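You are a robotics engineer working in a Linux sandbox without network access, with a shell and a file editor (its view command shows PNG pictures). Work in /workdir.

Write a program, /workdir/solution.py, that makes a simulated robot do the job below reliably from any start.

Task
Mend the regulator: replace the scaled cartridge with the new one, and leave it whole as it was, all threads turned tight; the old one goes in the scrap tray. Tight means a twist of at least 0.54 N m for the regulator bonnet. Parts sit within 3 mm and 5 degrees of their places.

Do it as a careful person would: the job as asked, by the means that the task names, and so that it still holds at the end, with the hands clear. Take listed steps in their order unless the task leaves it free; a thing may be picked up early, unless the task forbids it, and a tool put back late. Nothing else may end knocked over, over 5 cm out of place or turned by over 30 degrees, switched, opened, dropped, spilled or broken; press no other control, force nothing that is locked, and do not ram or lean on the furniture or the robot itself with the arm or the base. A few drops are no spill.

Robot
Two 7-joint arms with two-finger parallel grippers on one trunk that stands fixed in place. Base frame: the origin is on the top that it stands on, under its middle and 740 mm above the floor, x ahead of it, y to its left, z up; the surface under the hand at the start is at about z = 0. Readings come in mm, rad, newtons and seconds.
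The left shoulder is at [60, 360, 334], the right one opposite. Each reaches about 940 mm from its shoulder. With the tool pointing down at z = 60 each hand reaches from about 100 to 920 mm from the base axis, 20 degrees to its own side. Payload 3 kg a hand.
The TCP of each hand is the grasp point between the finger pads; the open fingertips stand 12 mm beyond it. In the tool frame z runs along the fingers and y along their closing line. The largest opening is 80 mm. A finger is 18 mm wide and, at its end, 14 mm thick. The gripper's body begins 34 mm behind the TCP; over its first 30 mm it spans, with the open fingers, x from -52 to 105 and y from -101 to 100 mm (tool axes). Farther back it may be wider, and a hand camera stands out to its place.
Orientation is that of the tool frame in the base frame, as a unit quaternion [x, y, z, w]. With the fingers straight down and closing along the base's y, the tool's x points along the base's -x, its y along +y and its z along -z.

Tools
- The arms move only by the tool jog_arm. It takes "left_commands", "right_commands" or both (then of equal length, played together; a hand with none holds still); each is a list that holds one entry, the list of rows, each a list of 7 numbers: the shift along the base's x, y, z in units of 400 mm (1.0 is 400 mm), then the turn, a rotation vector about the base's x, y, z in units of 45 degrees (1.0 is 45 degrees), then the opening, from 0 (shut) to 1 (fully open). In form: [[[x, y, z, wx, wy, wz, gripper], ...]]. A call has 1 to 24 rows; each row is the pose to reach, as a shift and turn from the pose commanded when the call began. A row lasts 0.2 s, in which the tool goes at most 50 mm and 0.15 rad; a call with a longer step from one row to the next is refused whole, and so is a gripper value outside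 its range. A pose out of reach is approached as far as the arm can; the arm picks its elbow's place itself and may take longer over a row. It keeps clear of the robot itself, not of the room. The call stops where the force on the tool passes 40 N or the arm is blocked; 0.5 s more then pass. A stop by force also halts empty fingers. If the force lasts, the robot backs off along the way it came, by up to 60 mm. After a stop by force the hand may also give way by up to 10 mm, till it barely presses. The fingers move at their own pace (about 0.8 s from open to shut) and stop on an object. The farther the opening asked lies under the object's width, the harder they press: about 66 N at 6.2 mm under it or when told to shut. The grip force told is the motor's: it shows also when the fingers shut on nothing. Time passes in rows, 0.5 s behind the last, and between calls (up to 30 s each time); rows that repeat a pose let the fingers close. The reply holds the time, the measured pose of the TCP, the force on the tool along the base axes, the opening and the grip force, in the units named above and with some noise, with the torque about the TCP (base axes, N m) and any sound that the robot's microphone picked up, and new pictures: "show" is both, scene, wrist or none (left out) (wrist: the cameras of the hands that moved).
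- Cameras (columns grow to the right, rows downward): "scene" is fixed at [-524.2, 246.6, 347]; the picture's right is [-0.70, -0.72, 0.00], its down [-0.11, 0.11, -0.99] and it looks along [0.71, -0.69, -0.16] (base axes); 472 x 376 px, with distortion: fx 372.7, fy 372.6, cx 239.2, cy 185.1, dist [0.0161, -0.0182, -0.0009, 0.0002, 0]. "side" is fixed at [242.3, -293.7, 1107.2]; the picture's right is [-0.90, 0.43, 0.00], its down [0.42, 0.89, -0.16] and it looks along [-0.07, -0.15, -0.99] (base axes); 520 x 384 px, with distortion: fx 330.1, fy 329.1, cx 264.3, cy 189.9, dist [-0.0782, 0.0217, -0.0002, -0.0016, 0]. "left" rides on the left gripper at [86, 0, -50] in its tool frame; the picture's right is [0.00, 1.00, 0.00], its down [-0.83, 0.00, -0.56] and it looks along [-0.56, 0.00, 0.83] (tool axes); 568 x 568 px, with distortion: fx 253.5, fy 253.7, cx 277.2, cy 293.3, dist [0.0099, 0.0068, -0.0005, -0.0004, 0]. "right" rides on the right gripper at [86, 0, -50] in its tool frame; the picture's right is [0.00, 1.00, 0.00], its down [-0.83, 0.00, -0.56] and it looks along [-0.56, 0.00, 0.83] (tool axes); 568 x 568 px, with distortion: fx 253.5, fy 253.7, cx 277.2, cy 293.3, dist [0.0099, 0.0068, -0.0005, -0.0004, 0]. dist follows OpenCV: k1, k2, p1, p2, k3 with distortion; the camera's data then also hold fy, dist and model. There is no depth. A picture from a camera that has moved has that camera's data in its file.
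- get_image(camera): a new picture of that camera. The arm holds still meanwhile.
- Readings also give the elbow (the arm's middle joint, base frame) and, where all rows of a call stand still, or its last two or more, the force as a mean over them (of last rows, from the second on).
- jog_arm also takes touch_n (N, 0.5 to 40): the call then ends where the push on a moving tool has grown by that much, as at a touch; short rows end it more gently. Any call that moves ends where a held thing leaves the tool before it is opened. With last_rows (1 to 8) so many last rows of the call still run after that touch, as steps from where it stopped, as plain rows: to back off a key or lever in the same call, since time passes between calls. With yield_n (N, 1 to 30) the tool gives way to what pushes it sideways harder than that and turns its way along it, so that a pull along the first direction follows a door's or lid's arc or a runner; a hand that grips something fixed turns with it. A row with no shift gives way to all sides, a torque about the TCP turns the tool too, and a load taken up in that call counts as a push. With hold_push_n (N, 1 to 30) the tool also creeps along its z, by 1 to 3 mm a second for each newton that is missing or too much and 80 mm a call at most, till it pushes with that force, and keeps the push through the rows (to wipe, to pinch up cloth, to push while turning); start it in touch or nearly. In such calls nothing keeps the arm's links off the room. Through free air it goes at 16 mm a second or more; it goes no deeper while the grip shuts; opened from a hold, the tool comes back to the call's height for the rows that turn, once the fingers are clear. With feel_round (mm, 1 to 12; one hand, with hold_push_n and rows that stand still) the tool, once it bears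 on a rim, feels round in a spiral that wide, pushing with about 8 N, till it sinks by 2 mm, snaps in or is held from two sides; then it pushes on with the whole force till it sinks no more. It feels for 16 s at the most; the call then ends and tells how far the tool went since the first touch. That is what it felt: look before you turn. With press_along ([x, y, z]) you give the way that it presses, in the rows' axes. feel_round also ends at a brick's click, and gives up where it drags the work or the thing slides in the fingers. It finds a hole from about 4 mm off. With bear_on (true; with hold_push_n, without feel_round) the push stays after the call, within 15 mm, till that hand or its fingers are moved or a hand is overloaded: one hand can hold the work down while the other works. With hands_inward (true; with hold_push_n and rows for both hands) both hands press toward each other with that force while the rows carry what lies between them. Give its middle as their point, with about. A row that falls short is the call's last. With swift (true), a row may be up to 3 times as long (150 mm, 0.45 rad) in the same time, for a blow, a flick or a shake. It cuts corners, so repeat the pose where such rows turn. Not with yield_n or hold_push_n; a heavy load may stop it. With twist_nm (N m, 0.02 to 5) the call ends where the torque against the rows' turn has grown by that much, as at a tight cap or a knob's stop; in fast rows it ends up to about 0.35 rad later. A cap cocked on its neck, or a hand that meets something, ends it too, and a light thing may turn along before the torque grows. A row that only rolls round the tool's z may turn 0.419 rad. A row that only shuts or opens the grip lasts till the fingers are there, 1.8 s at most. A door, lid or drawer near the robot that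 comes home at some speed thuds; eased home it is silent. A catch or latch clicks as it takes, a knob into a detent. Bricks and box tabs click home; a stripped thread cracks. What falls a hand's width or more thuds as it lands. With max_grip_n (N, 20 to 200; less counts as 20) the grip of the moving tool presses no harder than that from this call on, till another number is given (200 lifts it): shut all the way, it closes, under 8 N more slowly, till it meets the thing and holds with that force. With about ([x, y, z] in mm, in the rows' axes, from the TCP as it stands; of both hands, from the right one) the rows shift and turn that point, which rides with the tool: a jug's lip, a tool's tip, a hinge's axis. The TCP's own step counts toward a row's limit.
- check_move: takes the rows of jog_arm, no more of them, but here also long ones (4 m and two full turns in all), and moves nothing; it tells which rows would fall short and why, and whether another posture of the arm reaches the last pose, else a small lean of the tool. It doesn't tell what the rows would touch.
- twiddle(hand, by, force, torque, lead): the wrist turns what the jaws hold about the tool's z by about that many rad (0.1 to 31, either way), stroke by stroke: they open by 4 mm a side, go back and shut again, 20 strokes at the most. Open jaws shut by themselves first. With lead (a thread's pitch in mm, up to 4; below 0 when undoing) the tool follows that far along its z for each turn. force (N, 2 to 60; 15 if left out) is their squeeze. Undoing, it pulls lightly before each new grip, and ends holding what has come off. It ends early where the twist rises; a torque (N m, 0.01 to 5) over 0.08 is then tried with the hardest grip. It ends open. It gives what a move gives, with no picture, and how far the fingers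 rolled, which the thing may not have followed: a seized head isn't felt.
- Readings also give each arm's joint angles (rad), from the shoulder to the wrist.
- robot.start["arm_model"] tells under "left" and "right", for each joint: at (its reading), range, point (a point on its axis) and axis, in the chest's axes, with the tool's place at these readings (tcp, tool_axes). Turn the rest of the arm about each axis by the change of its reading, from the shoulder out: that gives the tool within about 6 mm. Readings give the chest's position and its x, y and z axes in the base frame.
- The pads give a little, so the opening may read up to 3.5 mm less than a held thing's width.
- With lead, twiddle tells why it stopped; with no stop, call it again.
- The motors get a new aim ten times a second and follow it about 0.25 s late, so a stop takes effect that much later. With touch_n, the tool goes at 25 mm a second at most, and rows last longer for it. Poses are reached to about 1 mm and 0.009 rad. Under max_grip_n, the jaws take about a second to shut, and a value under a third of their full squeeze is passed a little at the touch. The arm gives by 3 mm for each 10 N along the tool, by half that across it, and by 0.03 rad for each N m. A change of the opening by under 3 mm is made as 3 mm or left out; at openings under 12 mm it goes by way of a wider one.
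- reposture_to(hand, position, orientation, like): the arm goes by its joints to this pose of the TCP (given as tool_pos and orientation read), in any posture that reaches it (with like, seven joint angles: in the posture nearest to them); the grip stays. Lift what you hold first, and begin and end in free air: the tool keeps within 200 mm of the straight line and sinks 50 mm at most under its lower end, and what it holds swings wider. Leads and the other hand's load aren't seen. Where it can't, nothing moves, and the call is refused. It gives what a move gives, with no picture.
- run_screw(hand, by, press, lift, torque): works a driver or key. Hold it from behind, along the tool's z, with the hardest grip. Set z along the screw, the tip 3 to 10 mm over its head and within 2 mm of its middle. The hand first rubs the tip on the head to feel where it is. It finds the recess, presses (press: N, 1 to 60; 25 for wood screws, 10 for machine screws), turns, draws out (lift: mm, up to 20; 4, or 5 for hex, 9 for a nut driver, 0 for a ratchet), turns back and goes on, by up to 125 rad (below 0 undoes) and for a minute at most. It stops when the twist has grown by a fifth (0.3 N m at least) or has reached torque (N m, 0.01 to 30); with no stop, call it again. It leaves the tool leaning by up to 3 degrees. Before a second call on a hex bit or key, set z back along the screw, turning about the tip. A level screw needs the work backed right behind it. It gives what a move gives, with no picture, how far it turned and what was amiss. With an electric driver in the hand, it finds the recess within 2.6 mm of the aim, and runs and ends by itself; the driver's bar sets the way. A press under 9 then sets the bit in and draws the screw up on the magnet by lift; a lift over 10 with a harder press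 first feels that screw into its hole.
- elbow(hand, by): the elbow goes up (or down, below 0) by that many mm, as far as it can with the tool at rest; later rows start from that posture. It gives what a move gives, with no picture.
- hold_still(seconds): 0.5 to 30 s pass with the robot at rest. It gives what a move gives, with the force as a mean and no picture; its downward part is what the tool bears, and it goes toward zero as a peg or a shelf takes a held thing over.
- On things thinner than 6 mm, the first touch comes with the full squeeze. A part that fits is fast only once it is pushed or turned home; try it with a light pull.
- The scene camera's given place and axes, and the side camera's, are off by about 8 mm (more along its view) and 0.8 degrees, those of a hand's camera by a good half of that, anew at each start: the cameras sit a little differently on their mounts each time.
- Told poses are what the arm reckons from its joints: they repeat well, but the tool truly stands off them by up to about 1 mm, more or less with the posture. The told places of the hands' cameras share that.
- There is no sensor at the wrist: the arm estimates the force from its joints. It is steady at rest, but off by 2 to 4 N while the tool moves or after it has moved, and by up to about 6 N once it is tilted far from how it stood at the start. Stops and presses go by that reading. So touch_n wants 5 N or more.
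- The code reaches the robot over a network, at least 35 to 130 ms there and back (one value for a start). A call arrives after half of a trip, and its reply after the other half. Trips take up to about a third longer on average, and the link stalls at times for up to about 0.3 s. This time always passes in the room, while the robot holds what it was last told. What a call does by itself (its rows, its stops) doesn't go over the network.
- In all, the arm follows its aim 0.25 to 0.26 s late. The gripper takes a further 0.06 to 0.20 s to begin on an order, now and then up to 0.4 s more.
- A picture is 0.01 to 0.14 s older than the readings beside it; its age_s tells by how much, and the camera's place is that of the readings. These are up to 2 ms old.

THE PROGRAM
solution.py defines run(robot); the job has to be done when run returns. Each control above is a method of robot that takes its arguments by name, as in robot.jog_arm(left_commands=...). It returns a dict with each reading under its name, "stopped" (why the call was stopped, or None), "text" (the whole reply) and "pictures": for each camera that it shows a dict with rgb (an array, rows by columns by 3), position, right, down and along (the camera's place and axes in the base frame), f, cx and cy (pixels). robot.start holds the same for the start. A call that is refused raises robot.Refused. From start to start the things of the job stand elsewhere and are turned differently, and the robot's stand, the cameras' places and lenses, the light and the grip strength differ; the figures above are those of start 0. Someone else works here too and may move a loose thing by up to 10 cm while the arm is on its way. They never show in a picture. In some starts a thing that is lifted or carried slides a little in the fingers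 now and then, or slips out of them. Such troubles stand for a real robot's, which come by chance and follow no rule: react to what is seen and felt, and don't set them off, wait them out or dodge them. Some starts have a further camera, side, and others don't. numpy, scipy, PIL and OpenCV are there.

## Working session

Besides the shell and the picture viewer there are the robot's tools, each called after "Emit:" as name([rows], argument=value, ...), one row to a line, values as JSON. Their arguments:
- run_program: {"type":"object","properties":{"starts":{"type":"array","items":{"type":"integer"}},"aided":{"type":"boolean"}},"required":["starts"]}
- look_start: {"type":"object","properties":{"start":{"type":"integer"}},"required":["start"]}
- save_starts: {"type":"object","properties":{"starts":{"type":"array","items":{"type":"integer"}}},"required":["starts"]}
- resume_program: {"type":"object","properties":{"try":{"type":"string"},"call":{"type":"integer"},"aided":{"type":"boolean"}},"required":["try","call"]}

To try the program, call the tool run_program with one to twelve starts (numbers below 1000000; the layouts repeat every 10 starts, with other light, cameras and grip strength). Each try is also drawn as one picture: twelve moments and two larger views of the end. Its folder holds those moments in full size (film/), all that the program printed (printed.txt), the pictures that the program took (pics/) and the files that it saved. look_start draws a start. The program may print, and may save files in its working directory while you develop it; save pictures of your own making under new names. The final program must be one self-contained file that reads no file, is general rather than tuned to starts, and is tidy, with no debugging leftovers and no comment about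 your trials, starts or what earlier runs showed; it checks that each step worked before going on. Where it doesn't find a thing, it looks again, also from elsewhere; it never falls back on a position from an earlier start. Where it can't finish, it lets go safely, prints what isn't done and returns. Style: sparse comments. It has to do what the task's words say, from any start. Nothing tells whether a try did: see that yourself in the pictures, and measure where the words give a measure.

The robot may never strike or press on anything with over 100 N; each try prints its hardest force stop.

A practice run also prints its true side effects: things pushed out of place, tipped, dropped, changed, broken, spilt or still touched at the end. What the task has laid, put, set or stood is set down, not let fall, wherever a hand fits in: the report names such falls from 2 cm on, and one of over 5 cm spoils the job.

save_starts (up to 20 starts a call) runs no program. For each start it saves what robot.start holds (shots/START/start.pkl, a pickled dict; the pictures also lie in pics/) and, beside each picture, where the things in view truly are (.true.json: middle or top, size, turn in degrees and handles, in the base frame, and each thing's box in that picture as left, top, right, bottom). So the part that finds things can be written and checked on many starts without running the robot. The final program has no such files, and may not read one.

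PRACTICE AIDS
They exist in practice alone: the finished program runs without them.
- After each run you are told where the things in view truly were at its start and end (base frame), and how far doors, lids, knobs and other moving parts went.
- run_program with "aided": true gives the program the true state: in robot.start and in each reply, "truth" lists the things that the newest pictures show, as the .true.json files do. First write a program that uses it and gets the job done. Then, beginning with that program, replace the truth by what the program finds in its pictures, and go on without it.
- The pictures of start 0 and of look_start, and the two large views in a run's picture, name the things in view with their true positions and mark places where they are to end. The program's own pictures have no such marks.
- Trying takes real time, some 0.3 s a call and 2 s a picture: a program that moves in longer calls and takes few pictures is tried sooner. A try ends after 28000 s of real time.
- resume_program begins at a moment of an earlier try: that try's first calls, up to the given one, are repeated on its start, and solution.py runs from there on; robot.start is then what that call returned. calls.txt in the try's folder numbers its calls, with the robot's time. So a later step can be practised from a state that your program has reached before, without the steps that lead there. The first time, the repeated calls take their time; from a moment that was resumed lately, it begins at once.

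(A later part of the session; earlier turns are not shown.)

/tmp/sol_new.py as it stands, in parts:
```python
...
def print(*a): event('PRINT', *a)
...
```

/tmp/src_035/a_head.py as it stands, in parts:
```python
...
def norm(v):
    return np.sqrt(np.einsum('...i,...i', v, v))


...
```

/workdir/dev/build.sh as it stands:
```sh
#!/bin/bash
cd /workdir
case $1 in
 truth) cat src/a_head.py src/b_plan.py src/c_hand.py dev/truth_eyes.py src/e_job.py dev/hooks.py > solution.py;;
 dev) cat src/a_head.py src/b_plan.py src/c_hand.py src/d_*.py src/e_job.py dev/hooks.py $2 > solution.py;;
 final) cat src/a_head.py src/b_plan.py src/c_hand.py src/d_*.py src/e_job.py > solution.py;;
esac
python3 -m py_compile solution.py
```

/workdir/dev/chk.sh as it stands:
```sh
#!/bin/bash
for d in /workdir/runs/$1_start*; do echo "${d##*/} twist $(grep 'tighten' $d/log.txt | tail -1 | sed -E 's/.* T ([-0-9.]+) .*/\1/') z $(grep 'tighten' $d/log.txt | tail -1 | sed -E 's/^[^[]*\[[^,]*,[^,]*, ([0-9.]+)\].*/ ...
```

Emit:
run_program(starts=[220,221,222,223,224,225,226,227,228,229,233,237])

```text
start 220: the program ran to its end; ended at 665 s after 261 calls; force stops 0; side effects: none; picture: runs/042_start220/film.png
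truly, at the start (base frame, mm): new cartridge middle [287.0, -401.0, 28.0], turned -56.0 degrees; regulator bonnet middle [251.0, -200.0, 106.0], turned -90.0 degrees; scrap tray top [32.0, -604.0, 4.0], turned -87.0 degrees; bonnet spanner middle [238.0, -567.0, 22.0], turned -3.0 degrees; leaflet middle [517.0, -283.0, 133.0], turned -71.0 degrees; tool rest middle [238.0, -567.0, 10.0], turned -3.0 degrees
truly, at the end (base frame, mm): new cartridge middle [251.0, -200.0, 66.0], turned -45.0 degrees; regulator bonnet middle [251.0, -200.0, 106.0], turned 2.0 degrees; scaled cartridge middle [37.0, -597.0, 32.0], turned 139.0 degrees; scrap tray top [32.0, -604.0, 4.0], turned -87.0 degrees; bonnet spanner middle [238.0, -567.0, 22.0], turned -3.0 degrees

start 221: the program ran to its end; ended at 619 s after 241 calls; force stops 0; side effects: none; picture: runs/042_start221/film.png
truly, at the start (base frame, mm): new cartridge middle [194.0, -94.0, 28.0], turned -177.0 degrees; regulator bonnet middle [301.0, -150.0, 106.0], turned -90.0 degrees; scrap tray top [115.0, -646.0, 4.0], turned -89.0 degrees; bonnet spanner middle [289.0, -384.0, 22.0], turned 15.0 degrees; tool rest middle [289.0, -384.0, 10.0], turned 15.0 degrees; leaflet middle [561.0, -161.0, 133.0], turned -75.0 degrees; scrap tray middle [115.0, -646.0, 13.0], turned -89.0 degrees
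truly, at the end (base frame, mm): new cartridge middle [301.0, -150.0, 67.0], turned 157.0 degrees; regulator bonnet middle [301.0, -150.0, 106.0], turned -26.0 degrees; scaled cartridge middle [114.0, -669.0, 32.0], turned 143.0 degrees; scrap tray top [115.0, -646.0, 4.0], turned -89.0 degrees

start 222: the program ran to its end; ended at 696 s after 275 calls; force stops 0; side effects: none; picture: runs/042_start222/film.png
truly, at the start (base frame, mm): new cartridge middle [148.0, -189.0, 28.0], turned -4.0 degrees; regulator bonnet middle [301.0, -200.0, 106.0], turned -90.0 degrees; leaflet middle [495.0, -120.0, 133.0], turned -80.0 degrees; bonnet spanner middle [221.0, -471.0, 22.0], turned 2.0 degrees; tool rest middle [220.0, -471.0, 10.0], turned 2.0 degrees
truly, at the end (base frame, mm): new cartridge middle [301.0, -200.0, 66.0], turned 23.0 degrees; regulator bonnet middle [301.0, -200.0, 106.0], turned -61.0 degrees; scaled cartridge middle [74.0, -704.0, 32.0], turned -157.0 degrees; scrap tray top [74.0, -704.0, 4.0], turned -114.0 degrees; stubby screwdriver middle [34.0, 734.0, 54.0], turned 80.0 degrees

start 223: the program ran to its end; ended at 627 s after 249 calls; force stops 0; side effects: none; picture: runs/042_start223/film.png
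truly, at the start (base frame, mm): new cartridge middle [165.0, 62.0, 28.0], turned -28.0 degrees; regulator bonnet middle [301.0, 50.0, 106.0], turned -90.0 degrees; scrap tray top [116.0, -109.0, 4.0], turned 89.0 degrees; bonnet spanner middle [451.0, -310.0, 22.0], turned 0.0 degrees; tool rest middle [451.0, -310.0, 10.0], turned 0.0 degrees; leaflet middle [583.0, 70.0, 133.0], turned -90.0 degrees
truly, at the end (base frame, mm): new cartridge middle [301.0, 51.0, 66.0], turned -36.0 degrees; regulator spring middle [301.0, 50.0, 99.0], turned 88.0 degrees; regulator bonnet middle [301.0, 50.0, 106.0], turned 31.0 degrees; scaled cartridge middle [124.0, -105.0, 32.0], turned -127.0 degrees; scrap tray top [116.0, -109.0, 4.0], turned 89.0 degrees

start 224: the program ran to its end; ended at 666 s after 273 calls; force stops 0; side effects: none; picture: runs/042_start224/film.png
truly, at the start (base frame, mm): new cartridge middle [382.0, -282.0, 28.0], turned -160.0 degrees; regulator bonnet middle [301.0, -150.0, 106.0], turned -90.0 degrees; scrap tray top [169.0, -615.0, 4.0], turned -129.0 degrees; leaflet middle [557.0, -92.0, 133.0], turned -82.0 degrees; bonnet spanner middle [320.0, -425.0, 22.0], turned -20.0 degrees; tool rest middle [320.0, -425.0, 10.0], turned -20.0 degrees; scrap tray middle [169.0, -615.0, 13.0], turned -129.0 degrees
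truly, at the end (base frame, mm): new cartridge middle [301.0, -150.0, 66.0], turned -160.0 degrees; regulator spring middle [302.0, -150.0, 99.0], turned -11.0 degrees; regulator bonnet middle [301.0, -150.0, 106.0], turned 2.0 degrees; scaled cartridge middle [156.0, -635.0, 32.0], turned 128.0 degrees; scrap tray top [169.0, -615.0, 4.0], turned -129.0 degrees

start 225: the program ran to its end; ended at 635 s after 234 calls; force stops 0; side effects: none; picture: runs/042_start225/film.png
truly, at the start (base frame, mm): new cartridge middle [358.0, -70.0, 28.0], turned 161.0 degrees; regulator bonnet middle [301.0, 150.0, 106.0], turned -90.0 degrees; scrap tray top [73.0, -172.0, 4.0], turned -96.0 degrees; leaflet middle [506.0, 62.0, 133.0], turned -90.0 degrees; bonnet spanner middle [465.0, -234.0, 22.0], turned -20.0 degrees; tool rest middle [465.0, -234.0, 10.0], turned -20.0 degrees
truly, at the end (base frame, mm): new cartridge middle [301.0, 151.0, 66.0], turned -149.0 degrees; regulator bonnet middle [301.0, 150.0, 106.0], turned -84.0 degrees; scaled cartridge middle [85.0, -171.0, 32.0], turned 4.0 degrees; scrap tray top [73.0, -172.0, 4.0], turned -96.0 degrees

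start 226: the program ran to its end; ended at 637 s after 247 calls; force stops 0; side effects: none; picture: runs/042_start226/film.png
truly, at the start (base frame, mm): new cartridge middle [293.0, 193.0, 28.0], turned 113.0 degrees; regulator bonnet middle [201.0, 150.0, 106.0], turned -90.0 degrees; scrap tray top [64.0, -172.0, 4.0], turned -81.0 degrees; leaflet middle [518.0, 69.0, 133.0], turned -91.0 degrees; diaphragm box middle [561.0, 650.0, 30.0], turned -86.0 degrees
truly, at the end (base frame, mm): new cartridge middle [201.0, 150.0, 66.0], turned 108.0 degrees; regulator bonnet middle [201.0, 150.0, 106.0], turned -155.0 degrees; scaled cartridge middle [68.0, -172.0, 32.0], turned 22.0 degrees; scrap tray top [64.0, -172.0, 4.0], turned -81.0 degrees

start 227: the program ran to its end; ended at 639 s after 286 calls; force stops 0; side effects: none; picture: runs/042_start227/film.png
truly, at the start (base frame, mm): new cartridge middle [246.0, -85.0, 28.0], turned -39.0 degrees; regulator bonnet middle [99.0, -50.0, 106.0], turned 90.0 degrees; scrap tray top [346.0, 278.0, 4.0], turned 72.0 degrees
truly, at the end (base frame, mm): new cartridge middle [99.0, -51.0, 66.0], turned -142.0 degrees; regulator spring middle [99.0, -50.0, 99.0], turned 45.0 degrees; regulator bonnet middle [99.0, -50.0, 106.0], turned 132.0 degrees; scaled cartridge middle [340.0, 256.0, 32.0], turned -42.0 degrees; scrap tray top [346.0, 278.0, 4.0], turned 72.0 degrees

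start 228: the program ran to its end; ended at 628 s after 251 calls; force stops 0; side effects: none; picture: runs/042_start228/film.png
truly, at the start (base frame, mm): new cartridge middle [270.0, -399.0, 28.0], turned -41.0 degrees; regulator bonnet middle [251.0, -200.0, 106.0], turned -90.0 degrees; scrap tray top [68.0, -679.0, 4.0], turned -69.0 degrees; leaflet middle [460.0, -60.0, 133.0], turned -69.0 degrees; bonnet spanner middle [302.0, -494.0, 22.0], turned 8.0 degrees; tool rest middle [302.0, -494.0, 10.0], turned 8.0 degrees
truly, at the end (base frame, mm): new cartridge middle [251.0, -200.0, 66.0], turned -80.0 degrees; regulator spring middle [252.0, -200.0, 99.0], turned 71.0 degrees; regulator bonnet middle [251.0, -200.0, 106.0], turned 27.0 degrees; scaled cartridge middle [64.0, -680.0, 32.0], turned 147.0 degrees; scrap tray top [68.0, -679.0, 4.0], turned -69.0 degrees

start 229: the program ran to its end; ended at 680 s after 270 calls; force stops 0; side effects: none; picture: runs/042_start229/film.png
truly, at the start (base frame, mm): new cartridge middle [266.0, -399.0, 28.0], turned -122.0 degrees; regulator bonnet middle [251.0, -200.0, 106.0], turned -90.0 degrees; scrap tray top [-7.0, -605.0, 4.0], turned -108.0 degrees; leaflet middle [502.0, -213.0, 133.0], turned -97.0 degrees; bonnet spanner middle [225.0, -613.0, 22.0], turned 22.0 degrees; tool rest middle [225.0, -613.0, 10.0], turned 22.0 degrees; diaphragm box middle [611.0, 300.0, 30.0], turned -86.0 degrees
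truly, at the end (base frame, mm): new cartridge middle [251.0, -200.0, 66.0], turned -160.0 degrees; regulator spring middle [251.0, -200.0, 99.0], turned 131.0 degrees; regulator bonnet middle [251.0, -200.0, 106.0], turned -6.0 degrees; scaled cartridge middle [-8.0, -607.0, 32.0], turned 126.0 degrees; scrap tray top [-7.0, -605.0, 4.0], turned -108.0 degrees; bonnet spanner middle [225.0, -613.0, 22.0], turned 22.0 degrees; tool rest middle [225.0, -613.0, 10.0], turned 22.0 degrees

start 233: the program ran to its end; ended at 601 s after 244 calls; force stops 0; side effects: none; picture: runs/042_start233/film.png
truly, at the start (base frame, mm): new cartridge middle [165.0, 62.0, 28.0], turned -28.0 degrees; regulator bonnet middle [301.0, 50.0, 106.0], turned -90.0 degrees; scrap tray top [116.0, -109.0, 4.0], turned 89.0 degrees; leaflet middle [583.0, 70.0, 133.0], turned -90.0 degrees; diaphragm box middle [661.0, 550.0, 30.0], turned -86.0 degrees
truly, at the end (base frame, mm): new cartridge middle [301.0, 50.0, 66.0], turned -47.0 degrees; regulator spring middle [301.0, 50.0, 99.0], turned -140.0 degrees; regulator bonnet middle [301.0, 50.0, 106.0], turned 0.0 degrees; scaled cartridge middle [124.0, -112.0, 32.0], turned 174.0 degrees; scrap tray top [116.0, -109.0, 4.0], turned 89.0 degrees

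start 237: the program ran to its end; ended at 636 s after 281 calls; force stops 0; side effects: none; picture: runs/042_start237/film.png
truly, at the start (base frame, mm): new cartridge middle [246.0, -85.0, 28.0], turned -39.0 degrees; regulator bonnet middle [99.0, -50.0, 106.0], turned 90.0 degrees; scrap tray top [346.0, 278.0, 4.0], turned 72.0 degrees; scrap tray middle [346.0, 278.0, 13.0], turned 72.0 degrees
truly, at the end (base frame, mm): new cartridge middle [99.0, -50.0, 66.0], turned -138.0 degrees; regulator spring middle [99.0, -50.0, 99.0], turned 46.0 degrees; regulator bonnet middle [99.0, -50.0, 106.0], turned 137.0 degrees; scaled cartridge middle [341.0, 251.0, 32.0], turned -29.0 degrees; scrap tray top [346.0, 278.0, 4.0], turned 72.0 degrees
```

```bash
cd /workdir; cat > solution.py <<'E'
import numpy as np
def run(robot):
    def show(tag):
        for cam in ('right', 'left'):
            r = robot.get_image(camera=cam); t = r.get('truth') or []
            t = t['things'] if isinstance(t, dict) else t
            print(tag, cam, [(x['name'], x.get('centre'), x.get('tilt')) for x in t if 'new' in x['name']])
    s = robot.start
    print(s['right_tool_pos'], s['left_tool_pos'], s['right_finger_gap'], s['left_finger_gap'])
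    show('after probe')
    state = {'r': s}
    def move(to, step, **kw):
        by = np.array(to) - state['r']['right_tool_pos']
        n = int(np.linalg.norm(by) / step) + 1
        sh = np.arange(1, n + 1) / n
        for first in range(0, n, 22):
            part = sh[first:first + 22] - first / n
            rows = [[*(by * k / 400), 0, 0, 0, 0] for k in np.append(part, part[-1])]
            state['r'] = robot.jog_arm(right_commands=[rows], **kw)
            print('  ', state['r']['right_tool_pos'], state['r']['right_force'], (state['r']['stopped'] or '')[:70])
            if state['r']['stopped']: break
    move([301.1, 150.3, 109], 30); move([301.1, 150.3, 98], 0.5, touch_n=30); move([301.1, 150.3, 215], 30)
    show('after press')
E
grep -h 'fit_new>check_home>probe>feel.*STOP' runs/034_*/log.txt runs/041_*/log.txt | sed -E 's/^[^[]*\[[^,]*,[^,]*, +([0-9.]+)\].*/\1/' | sort -n | tr '\n' ' '
```

```text
105.5 106.0 106.1 106.3 106.3 106.4 106.4 106.4 106.5 106.5 106.6 106.6 106.6 106.6 106.6 106.6 106.7 106.7 106.9 106.9 106.9 107.0 107.1 108.2 
```

Emit:
resume_program(try="041_start1085", call=146, aided=true)

```text
start 1085: the program ran to its end; ended at 410 s after 8 calls; force stops 0; side effects: none; picture: runs/043_start1085/film.png
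truly, at the start (base frame, mm): new cartridge middle [358.0, -70.0, 28.0], turned 161.0 degrees; regulator bonnet middle [301.0, 150.0, 106.0], turned -90.0 degrees; scrap tray top [73.0, -172.0, 4.0], turned -96.0 degrees; leaflet middle [506.0, 62.0, 133.0], turned -90.0 degrees; bonnet spanner middle [465.0, -234.0, 22.0], turned -20.0 degrees; tool rest middle [465.0, -234.0, 10.0], turned -20.0 degrees
truly, at the end (base frame, mm): new cartridge middle [301.0, 151.0, 66.0], turned -154.0 degrees; regulator spring middle [176.0, 152.0, 21.0], turned 102.0 degrees; regulator bonnet middle [240.0, -73.0, 41.0], turned -164.0 degrees; scaled cartridge middle [73.0, -167.0, 32.0], turned 14.0 degrees; scrap tray top [73.0, -172.0, 4.0], turned -96.0 degrees; leaflet middle [506.0, 62.0, 133.0], turned -90.0 degrees; scrap tray middle [73.0, -172.0, 13.0], turned -96.0 degrees
[301.1, 150.7, 215.0] [271.4, 687.5, 440.0] 0.0 38.5
after probe right [('new cartridge', [301.0, 150.0, 66.0], 0)]
after probe left [('new cartridge', [301.0, 150.0, 66.0], 0)]
   [301.6, 150.0, 109.1] [-0.5, -1.0, 1.2] 
   [301.5, 150.1, 106.4] [-2.3, -7.4, 20.0] 
   [301.5, 150.1, 106.3] [-2.2, -7.3, 20.1] 
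   [300.3, 150.5, 206.4] [-0.6, -0.6, -0.8] 
after press right [('new cartridge', [301.0, 151.0, 66.0], 0)]
after press left [('new cartridge', [301.0, 151.0, 66.0], 0)]
```

```bash
cd /workdir; dev/build.sh dev
```

```text
(no output)
```

View /workdir/runs/042_start221/film.png

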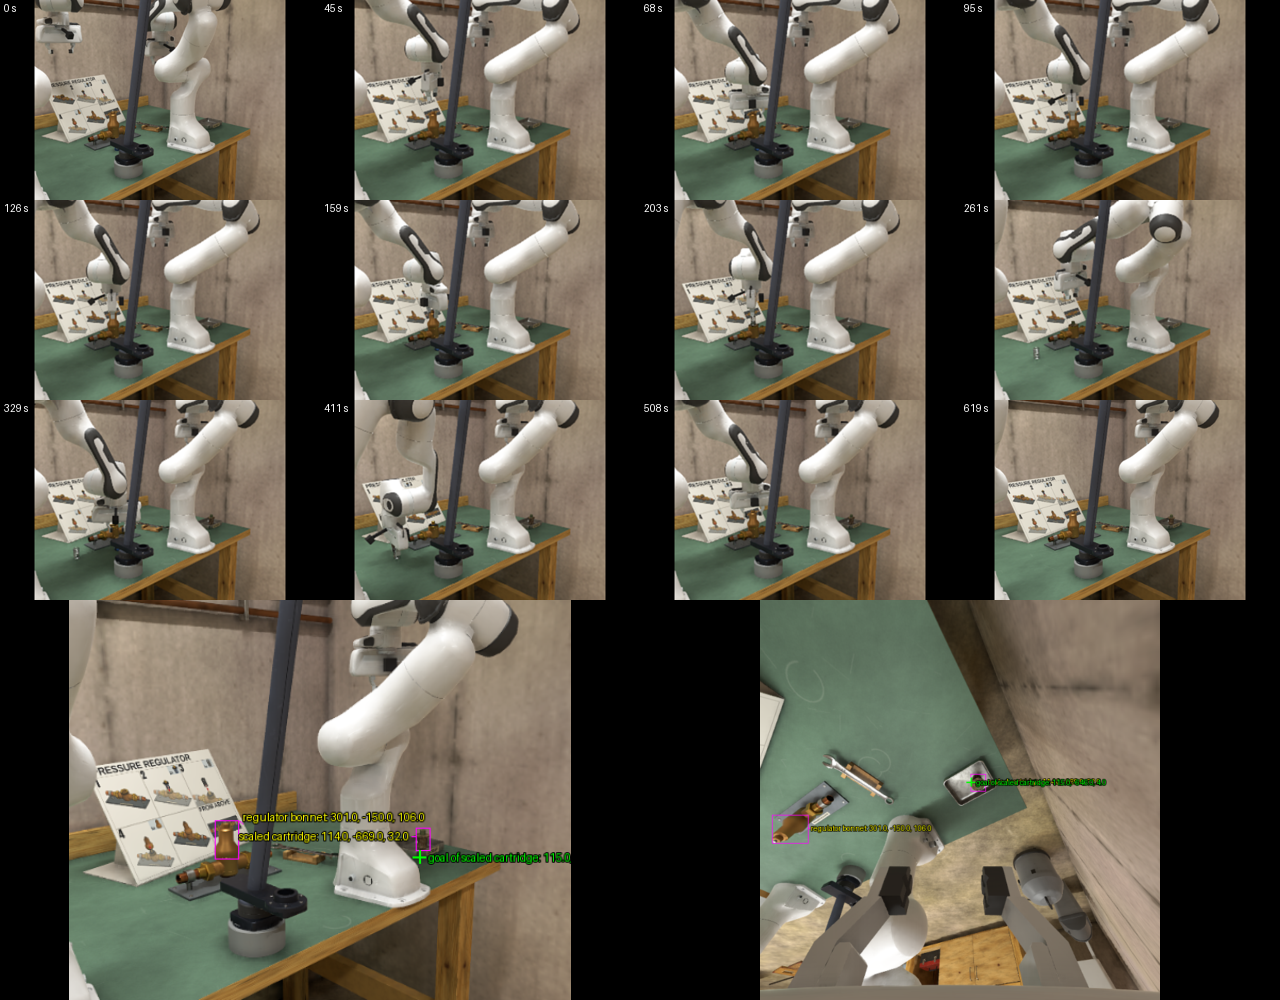

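Emit:
run_program(starts=[240,241,242,243,244,245,246,247,248,249,250,252])

```text
start 240: the program ran to its end; ended at 661 s after 271 calls; force stops 0; side effects: none; picture: runs/044_start240/film.png
truly, at the start (base frame, mm): new cartridge middle [287.0, -401.0, 28.0], turned -56.0 degrees; regulator bonnet middle [251.0, -200.0, 106.0], turned -90.0 degrees; scrap tray top [32.0, -604.0, 4.0], turned -87.0 degrees; leaflet middle [517.0, -283.0, 133.0], turned -71.0 degrees; bonnet spanner middle [238.0, -567.0, 22.0], turned -3.0 degrees; tool rest middle [238.0, -567.0, 10.0], turned -3.0 degrees
truly, at the end (base frame, mm): new cartridge middle [251.0, -200.0, 66.0], turned -48.0 degrees; regulator spring middle [252.0, -200.0, 99.0], turned -32.0 degrees; regulator bonnet middle [251.0, -200.0, 106.0], turned -29.0 degrees; scaled cartridge middle [36.0, -605.0, 32.0], turned 132.0 degrees; scrap tray top [32.0, -604.0, 4.0], turned -87.0 degrees; bonnet spanner middle [238.0, -567.0, 22.0], turned -3.0 degrees
END t661 calls 271 cpu 51

start 241: the program ran to its end; ended at 642 s after 250 calls; force stops 0; side effects: none; picture: runs/044_start241/film.png
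truly, at the start (base frame, mm): new cartridge middle [194.0, -94.0, 28.0], turned -177.0 degrees; regulator bonnet middle [301.0, -150.0, 106.0], turned -90.0 degrees; scrap tray top [115.0, -646.0, 4.0], turned -89.0 degrees; leaflet middle [561.0, -161.0, 133.0], turned -75.0 degrees; bonnet spanner middle [289.0, -384.0, 22.0], turned 15.0 degrees; tool rest middle [289.0, -384.0, 10.0], turned 15.0 degrees; scrap tray middle [115.0, -646.0, 13.0], turned -89.0 degrees
truly, at the end (base frame, mm): new cartridge middle [301.0, -150.0, 66.0], turned 150.0 degrees; regulator bonnet middle [301.0, -150.0, 106.0], turned -18.0 degrees; scaled cartridge middle [115.0, -648.0, 32.0], turned 130.0 degrees; scrap tray top [115.0, -646.0, 4.0], turned -89.0 degrees
END t642 calls 250 cpu 48

start 242: the program ran to its end; ended at 642 s after 261 calls; force stops 0; side effects: none; picture: runs/044_start242/film.png
truly, at the start (base frame, mm): new cartridge middle [148.0, -189.0, 28.0], turned -4.0 degrees; regulator bonnet middle [301.0, -200.0, 106.0], turned -90.0 degrees; scrap tray top [74.0, -704.0, 4.0], turned -114.0 degrees; leaflet middle [494.0, -120.0, 133.0], turned -80.0 degrees; bonnet spanner middle [220.0, -471.0, 22.0], turned 2.0 degrees; tool rest middle [220.0, -471.0, 10.0], turned 2.0 degrees
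truly, at the end (base frame, mm): new cartridge middle [301.0, -201.0, 66.0], turned 30.0 degrees; regulator spring middle [301.0, -201.0, 99.0], turned -100.0 degrees; regulator bonnet middle [301.0, -200.0, 106.0], turned 17.0 degrees; scaled cartridge middle [77.0, -704.0, 32.0], turned 144.0 degrees; scrap tray top [74.0, -704.0, 4.0], turned -114.0 degrees; inlet strainer middle [166.0, 700.0, 12.0], turned -90.0 degrees; stubby screwdriver middle [35.0, 734.0, 54.0], turned 80.0 degrees; volute casing middle [218.0, 837.0, 25.0], turned -70.0 degrees
END t642 calls 261 cpu 50

start 243: the program ran to its end; ended at 797 s after 329 calls; force stops 0; side effects: none; picture: runs/044_start243/film.png
truly, at the start (base frame, mm): new cartridge middle [165.0, 62.0, 28.0], turned -28.0 degrees; regulator bonnet middle [301.0, 50.0, 106.0], turned -90.0 degrees; scrap tray top [116.0, -109.0, 4.0], turned 89.0 degrees; leaflet middle [583.0, 70.0, 133.0], turned -90.0 degrees; bonnet spanner middle [451.0, -310.0, 22.0], turned 0.0 degrees; tool rest middle [451.0, -310.0, 10.0], turned 0.0 degrees; diaphragm box middle [661.0, 550.0, 30.0], turned -86.0 degrees
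truly, at the end (base frame, mm): new cartridge middle [301.0, 50.0, 66.0], turned -41.0 degrees; regulator bonnet middle [301.0, 50.0, 106.0], turned -8.0 degrees; scaled cartridge middle [121.0, -108.0, 32.0], turned -179.0 degrees; scrap tray top [116.0, -109.0, 4.0], turned 89.0 degrees
66 onnet_off>unscrew>rise>go stopped in row 4 (left hand): the held thing left the tool; the commanded pose is now the measured one
66 TROUBLE the bonnet slipped out of the fingers
227 fetch>lift>pick>rise>go stopped in row 4 (left hand): the held thing left the tool; the commanded pose is now the measured one
227 TROUBLE the bonnet slipped out of the fingers
END t797 calls 329 cpu 58

start 244: the program ran to its end; ended at 524 s after 224 calls; force stops 0; side effects: none; picture: runs/044_start244/film.png
truly, at the start (base frame, mm): new cartridge middle [382.0, -282.0, 28.0], turned -160.0 degrees; regulator bonnet middle [301.0, -150.0, 106.0], turned -90.0 degrees; scrap tray top [169.0, -615.0, 4.0], turned -129.0 degrees; leaflet middle [557.0, -92.0, 133.0], turned -82.0 degrees; bonnet spanner middle [320.0, -425.0, 22.0], turned -20.0 degrees; tool rest middle [320.0, -425.0, 10.0], turned -20.0 degrees; scrap tray middle [169.0, -615.0, 13.0], turned -129.0 degrees
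truly, at the end (base frame, mm): new cartridge middle [382.0, -282.0, 28.0], turned -160.0 degrees; regulator spring middle [220.0, -148.0, 22.0], turned -80.0 degrees; regulator bonnet middle [217.0, -149.0, 23.0], turned 121.0 degrees; scaled cartridge middle [301.0, -150.0, 66.0], turned -90.0 degrees; scrap tray top [169.0, -615.0, 4.0], turned -129.0 degrees; leaflet middle [557.0, -92.0, 133.0], turned -82.0 degrees
64 TROUBLE the bonnet slipped out of the fingers
91 TROUBLE the fingers did not find the spring
162 TROUBLE the spring is not to be seen
224 TROUBLE the spring is not to be seen
PRINT Stopped, as the spring is not to be seen. Not done: take the spring out; put the old cartridge in the scrap tray; fit the new cartridge; fit the spring; screw the b
END t524 calls 224 cpu 98

start 245: the program ran to its end; ended at 622 s after 243 calls; force stops 0; side effects: none; picture: runs/044_start245/film.png
truly, at the start (base frame, mm): new cartridge middle [358.0, -70.0, 28.0], turned 161.0 degrees; regulator bonnet middle [301.0, 150.0, 106.0], turned -90.0 degrees; scrap tray top [73.0, -172.0, 4.0], turned -96.0 degrees; leaflet middle [506.0, 62.0, 133.0], turned -90.0 degrees; bonnet spanner middle [465.0, -234.0, 22.0], turned -20.0 degrees; tool rest middle [465.0, -234.0, 10.0], turned -20.0 degrees
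truly, at the end (base frame, mm): new cartridge middle [301.0, 151.0, 66.0], turned -153.0 degrees; regulator bonnet middle [301.0, 150.0, 106.0], turned -128.0 degrees; scaled cartridge middle [75.0, -143.0, 32.0], turned -43.0 degrees; scrap tray top [73.0, -172.0, 4.0], turned -96.0 degrees
END t622 calls 243 cpu 49

start 246: the program ran to its end; ended at 661 s after 258 calls; force stops 0; side effects: none; picture: runs/044_start246/film.png
truly, at the start (base frame, mm): new cartridge middle [293.0, 193.0, 28.0], turned 113.0 degrees; regulator bonnet middle [201.0, 150.0, 106.0], turned -90.0 degrees; scrap tray top [64.0, -172.0, 4.0], turned -81.0 degrees; leaflet middle [518.0, 69.0, 133.0], turned -91.0 degrees; diaphragm box middle [561.0, 650.0, 30.0], turned -86.0 degrees
truly, at the end (base frame, mm): new cartridge middle [201.0, 150.0, 66.0], turned 104.0 degrees; regulator bonnet middle [201.0, 150.0, 106.0], turned -136.0 degrees; scaled cartridge middle [76.0, -172.0, 32.0], turned -7.0 degrees; scrap tray top [64.0, -172.0, 4.0], turned -81.0 degrees
END t661 calls 258 cpu 63

start 247: the program ran to its end; ended at 678 s after 289 calls; force stops 0; side effects: none; picture: runs/044_start247/film.png
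truly, at the start (base frame, mm): new cartridge middle [246.0, -85.0, 28.0], turned -39.0 degrees; regulator bonnet middle [99.0, -50.0, 106.0], turned 90.0 degrees; scrap tray top [346.0, 277.0, 4.0], turned 72.0 degrees; scrap tray middle [346.0, 277.0, 13.0], turned 72.0 degrees
truly, at the end (base frame, mm): new cartridge middle [99.0, -50.0, 66.0], turned 154.0 degrees; regulator bonnet middle [99.0, -50.0, 106.0], turned 140.0 degrees; scaled cartridge middle [359.0, 275.0, 32.0], turned -56.0 degrees; scrap tray top [346.0, 277.0, 4.0], turned 72.0 degrees
136 fit_new>fit>visit>travel REFUSED it found no way there; nothing moved
139 fit_new>fit>visit>travel REFUSED it found no way there; nothing moved
END t678 calls 287 cpu 57

start 248: the program ran to its end; ended at 781 s after 325 calls; force stops 0; side effects: none; picture: runs/044_start248/film.png
truly, at the start (base frame, mm): new cartridge middle [270.0, -399.0, 28.0], turned -41.0 degrees; regulator bonnet middle [251.0, -200.0, 106.0], turned -90.0 degrees; leaflet middle [460.0, -60.0, 133.0], turned -69.0 degrees; bonnet spanner middle [302.0, -494.0, 22.0], turned 8.0 degrees; tool rest middle [302.0, -494.0, 10.0], turned 8.0 degrees
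truly, at the end (base frame, mm): new cartridge middle [251.0, -200.0, 66.0], turned -81.0 degrees; regulator spring middle [252.0, -200.0, 99.0], turned 153.0 degrees; regulator bonnet middle [251.0, -200.0, 106.0], turned -7.0 degrees; scaled cartridge middle [68.0, -681.0, 32.0], turned 155.0 degrees; scrap tray top [68.0, -679.0, 4.0], turned -69.0 degrees
124 TROUBLE the new cartridge has been moved
161 pring>fit>fetch>lift>pick stopped in row 2 (left hand): the held thing left the tool; the commanded pose is now the measured one
161 TROUBLE the spring slipped out of the fingers
192 pring>fit>fetch>lift>pick stopped in row 2 (left hand): the held thing left the tool; the commanded pose is now the measured one
192 TROUBLE the spring slipped out of the fingers
END t781 calls 325 cpu 83

start 249: the program ran to its end; ended at 653 s after 261 calls; force stops 0; side effects: none; picture: runs/044_start249/film.png
truly, at the start (base frame, mm): new cartridge middle [266.0, -399.0, 28.0], turned -122.0 degrees; regulator bonnet middle [251.0, -200.0, 106.0], turned -90.0 degrees; scrap tray top [-7.0, -605.0, 4.0], turned -108.0 degrees; leaflet middle [502.0, -213.0, 133.0], turned -97.0 degrees; bonnet spanner middle [224.0, -613.0, 22.0], turned 22.0 degrees; tool rest middle [224.0, -613.0, 10.0], turned 22.0 degrees
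truly, at the end (base frame, mm): new cartridge middle [251.0, -200.0, 66.0], turned -164.0 degrees; regulator bonnet middle [251.0, -200.0, 106.0], turned 118.0 degrees; scaled cartridge middle [0.0, -604.0, 32.0], turned 128.0 degrees; scrap tray top [-7.0, -605.0, 4.0], turned -108.0 degrees; bonnet spanner middle [224.0, -613.0, 22.0], turned 22.0 degrees; tool rest middle [224.0, -613.0, 10.0], turned 22.0 degrees
END t653 calls 261 cpu 50

start 250: the program ran to its end; ended at 921 s after 386 calls; force stops 0; side effects: none; picture: runs/044_start250/film.png
truly, at the start (base frame, mm): new cartridge middle [287.0, -401.0, 28.0], turned -56.0 degrees; regulator bonnet middle [251.0, -200.0, 106.0], turned -90.0 degrees; scrap tray top [32.0, -604.0, 4.0], turned -87.0 degrees; leaflet middle [517.0, -283.0, 133.0], turned -71.0 degrees; bonnet spanner middle [238.0, -567.0, 22.0], turned -3.0 degrees; tool rest middle [238.0, -567.0, 10.0], turned -3.0 degrees
truly, at the end (base frame, mm): new cartridge middle [251.0, -200.0, 66.0], turned 12.0 degrees; regulator bonnet middle [251.0, -200.0, 106.0], turned -16.0 degrees; scaled cartridge middle [33.0, -600.0, 32.0], turned 131.0 degrees; scrap tray top [32.0, -604.0, 4.0], turned -87.0 degrees; bonnet spanner middle [238.0, -567.0, 22.0], turned -3.0 degrees
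133 TROUBLE the new cartridge has been moved
144 TROUBLE the new cartridge is not where it was
END t921 calls 386 cpu 147

start 252: the program ran to its end; ended at 662 s after 265 calls; force stops 0; side effects: none; picture: runs/044_start252/film.png
truly, at the start (base frame, mm): new cartridge middle [148.0, -189.0, 28.0], turned -4.0 degrees; regulator bonnet middle [301.0, -200.0, 106.0], turned -90.0 degrees; scrap tray top [74.0, -704.0, 4.0], turned -114.0 degrees; leaflet middle [494.0, -120.0, 133.0], turned -80.0 degrees; bonnet spanner middle [220.0, -471.0, 22.0], turned 2.0 degrees; tool rest middle [220.0, -471.0, 10.0], turned 2.0 degrees
truly, at the end (base frame, mm): new cartridge middle [301.0, -200.0, 66.0], turned 23.0 degrees; regulator bonnet middle [301.0, -200.0, 106.0], turned 17.0 degrees; scaled cartridge middle [76.0, -700.0, 32.0], turned 102.0 degrees; scrap tray top [74.0, -704.0, 4.0], turned -114.0 degrees; inlet strainer middle [166.0, 700.0, 12.0], turned -90.0 degrees; stubby screwdriver middle [35.0, 734.0, 54.0], turned 80.0 degrees
END t662 calls 265 cpu 53
```

```bash
cd /workdir; R=$(ls runs | tail -1 | cut -c1-3); dev/chk.sh $R
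```

```text
044_start240 twist 0.77 z 120.8 springprobe 132.2 | 
044_start241 twist 1.13 z 120.9 springprobe 132.5 | 
044_start242 twist 0.9 z 121.0 springprobe 132.6 | 
044_start243 twist 1.1 z 121.0 springprobe 132.1 | 66 bonnet slipped out of the fingers;227 bonnet slipped out of the fingers;
044_start244 twist  z  springprobe  | 64 bonnet slipped out of the fingers;91 fingers did not find the spring;162 spring is not to be seen;224 spring is not to be seen;
044_start245 twist 1.08 z 121.2 springprobe 132.0 | 
044_start246 twist 0.89 z 120.9 springprobe 132.5 | 
044_start247 twist 0.56 z 120.8 springprobe 132.4 | 
044_start248 twist 1.01 z 121.5 springprobe 132.1 | 124 new cartridge has been moved;161 spring slipped out of the fingers;192 spring slipped out of the fingers;
044_start249 twist 0.68 z 120.9 springprobe 132.1 | 
044_start250 twist 1.04 z 121.1 springprobe 132.4 | 133 new cartridge has been moved;144 new cartridge is not where it was;
044_start252 twist 1.03 z 121.1 springprobe 132.4 | 
```

```bash
cd /workdir; ls; wc -l src/*; cat dev/build.sh; cat dev/log.sh; cat dev/chk.sh; ls runs | tail -20
```

```text
__pycache__
dev
pics
runs
shots
solution.py
src
start0
view
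  101 src/a_head.py
  308 src/b_plan.py
  170 src/c_hand.py
  139 src/d_1view.py
  160 src/d_2things.py
  189 src/d_3bench.py
  660 src/e_job.py
 1727 total
#!/bin/bash
cd /workdir
case $1 in
 truth) cat src/a_head.py src/b_plan.py src/c_hand.py dev/truth_eyes.py src/e_job.py dev/hooks.py > solution.py;;
 dev) cat src/a_head.py src/b_plan.py src/c_hand.py src/d_*.py src/e_job.py dev/hooks.py $2 > solution.py;;
 final) cat src/a_head.py src/b_plan.py src/c_hand.py src/d_*.py src/e_job.py > solution.py;;
esac
python3 -m py_compile solution.py
#!/bin/bash
sed -E 's/ +/ /g; s/, /,/g' /workdir/runs/$1*/log.txt | awk -v a=${2:-0} -v b=${3:-9999} '{if ($1+0>0) n=$1+0} n>=a && n<=b' | cut -c1-${4:-190}
#!/bin/bash
for d in /workdir/runs/$1_start*; do echo "${d##*/} twist $(grep 'tighten' $d/log.txt | tail -1 | sed -E 's/.* T ([-0-9.]+) .*/\1/') z $(grep 'tighten' $d/log.txt | tail -1 | sed -E 's/^[^[]*\[[^,]*,[^,]*, ([0-9.]+)\].*/\1/') springprobe $(grep 'fit_spring>check_home>probe>feel\|ring>check_home>probe>feel' $d/log.txt | grep -v '^!!' | tail -1 | sed -E 's/^[^[]*\[[^,]*,[^,]*, ([0-9.]+)\].*/\1/') | $(grep TROUBLE $d/log.txt | cut -d' ' -f2,5- | tr '\n' ';' | cut -c1-200)"; done
042_start225
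042_start226
042_start227
042_start228
042_start229
042_start233
042_start237
043_start1085
044_start240
044_start241
044_start242
044_start243
044_start244
044_start245
044_start246
044_start247
044_start248
044_start249
044_start250
044_start252
```

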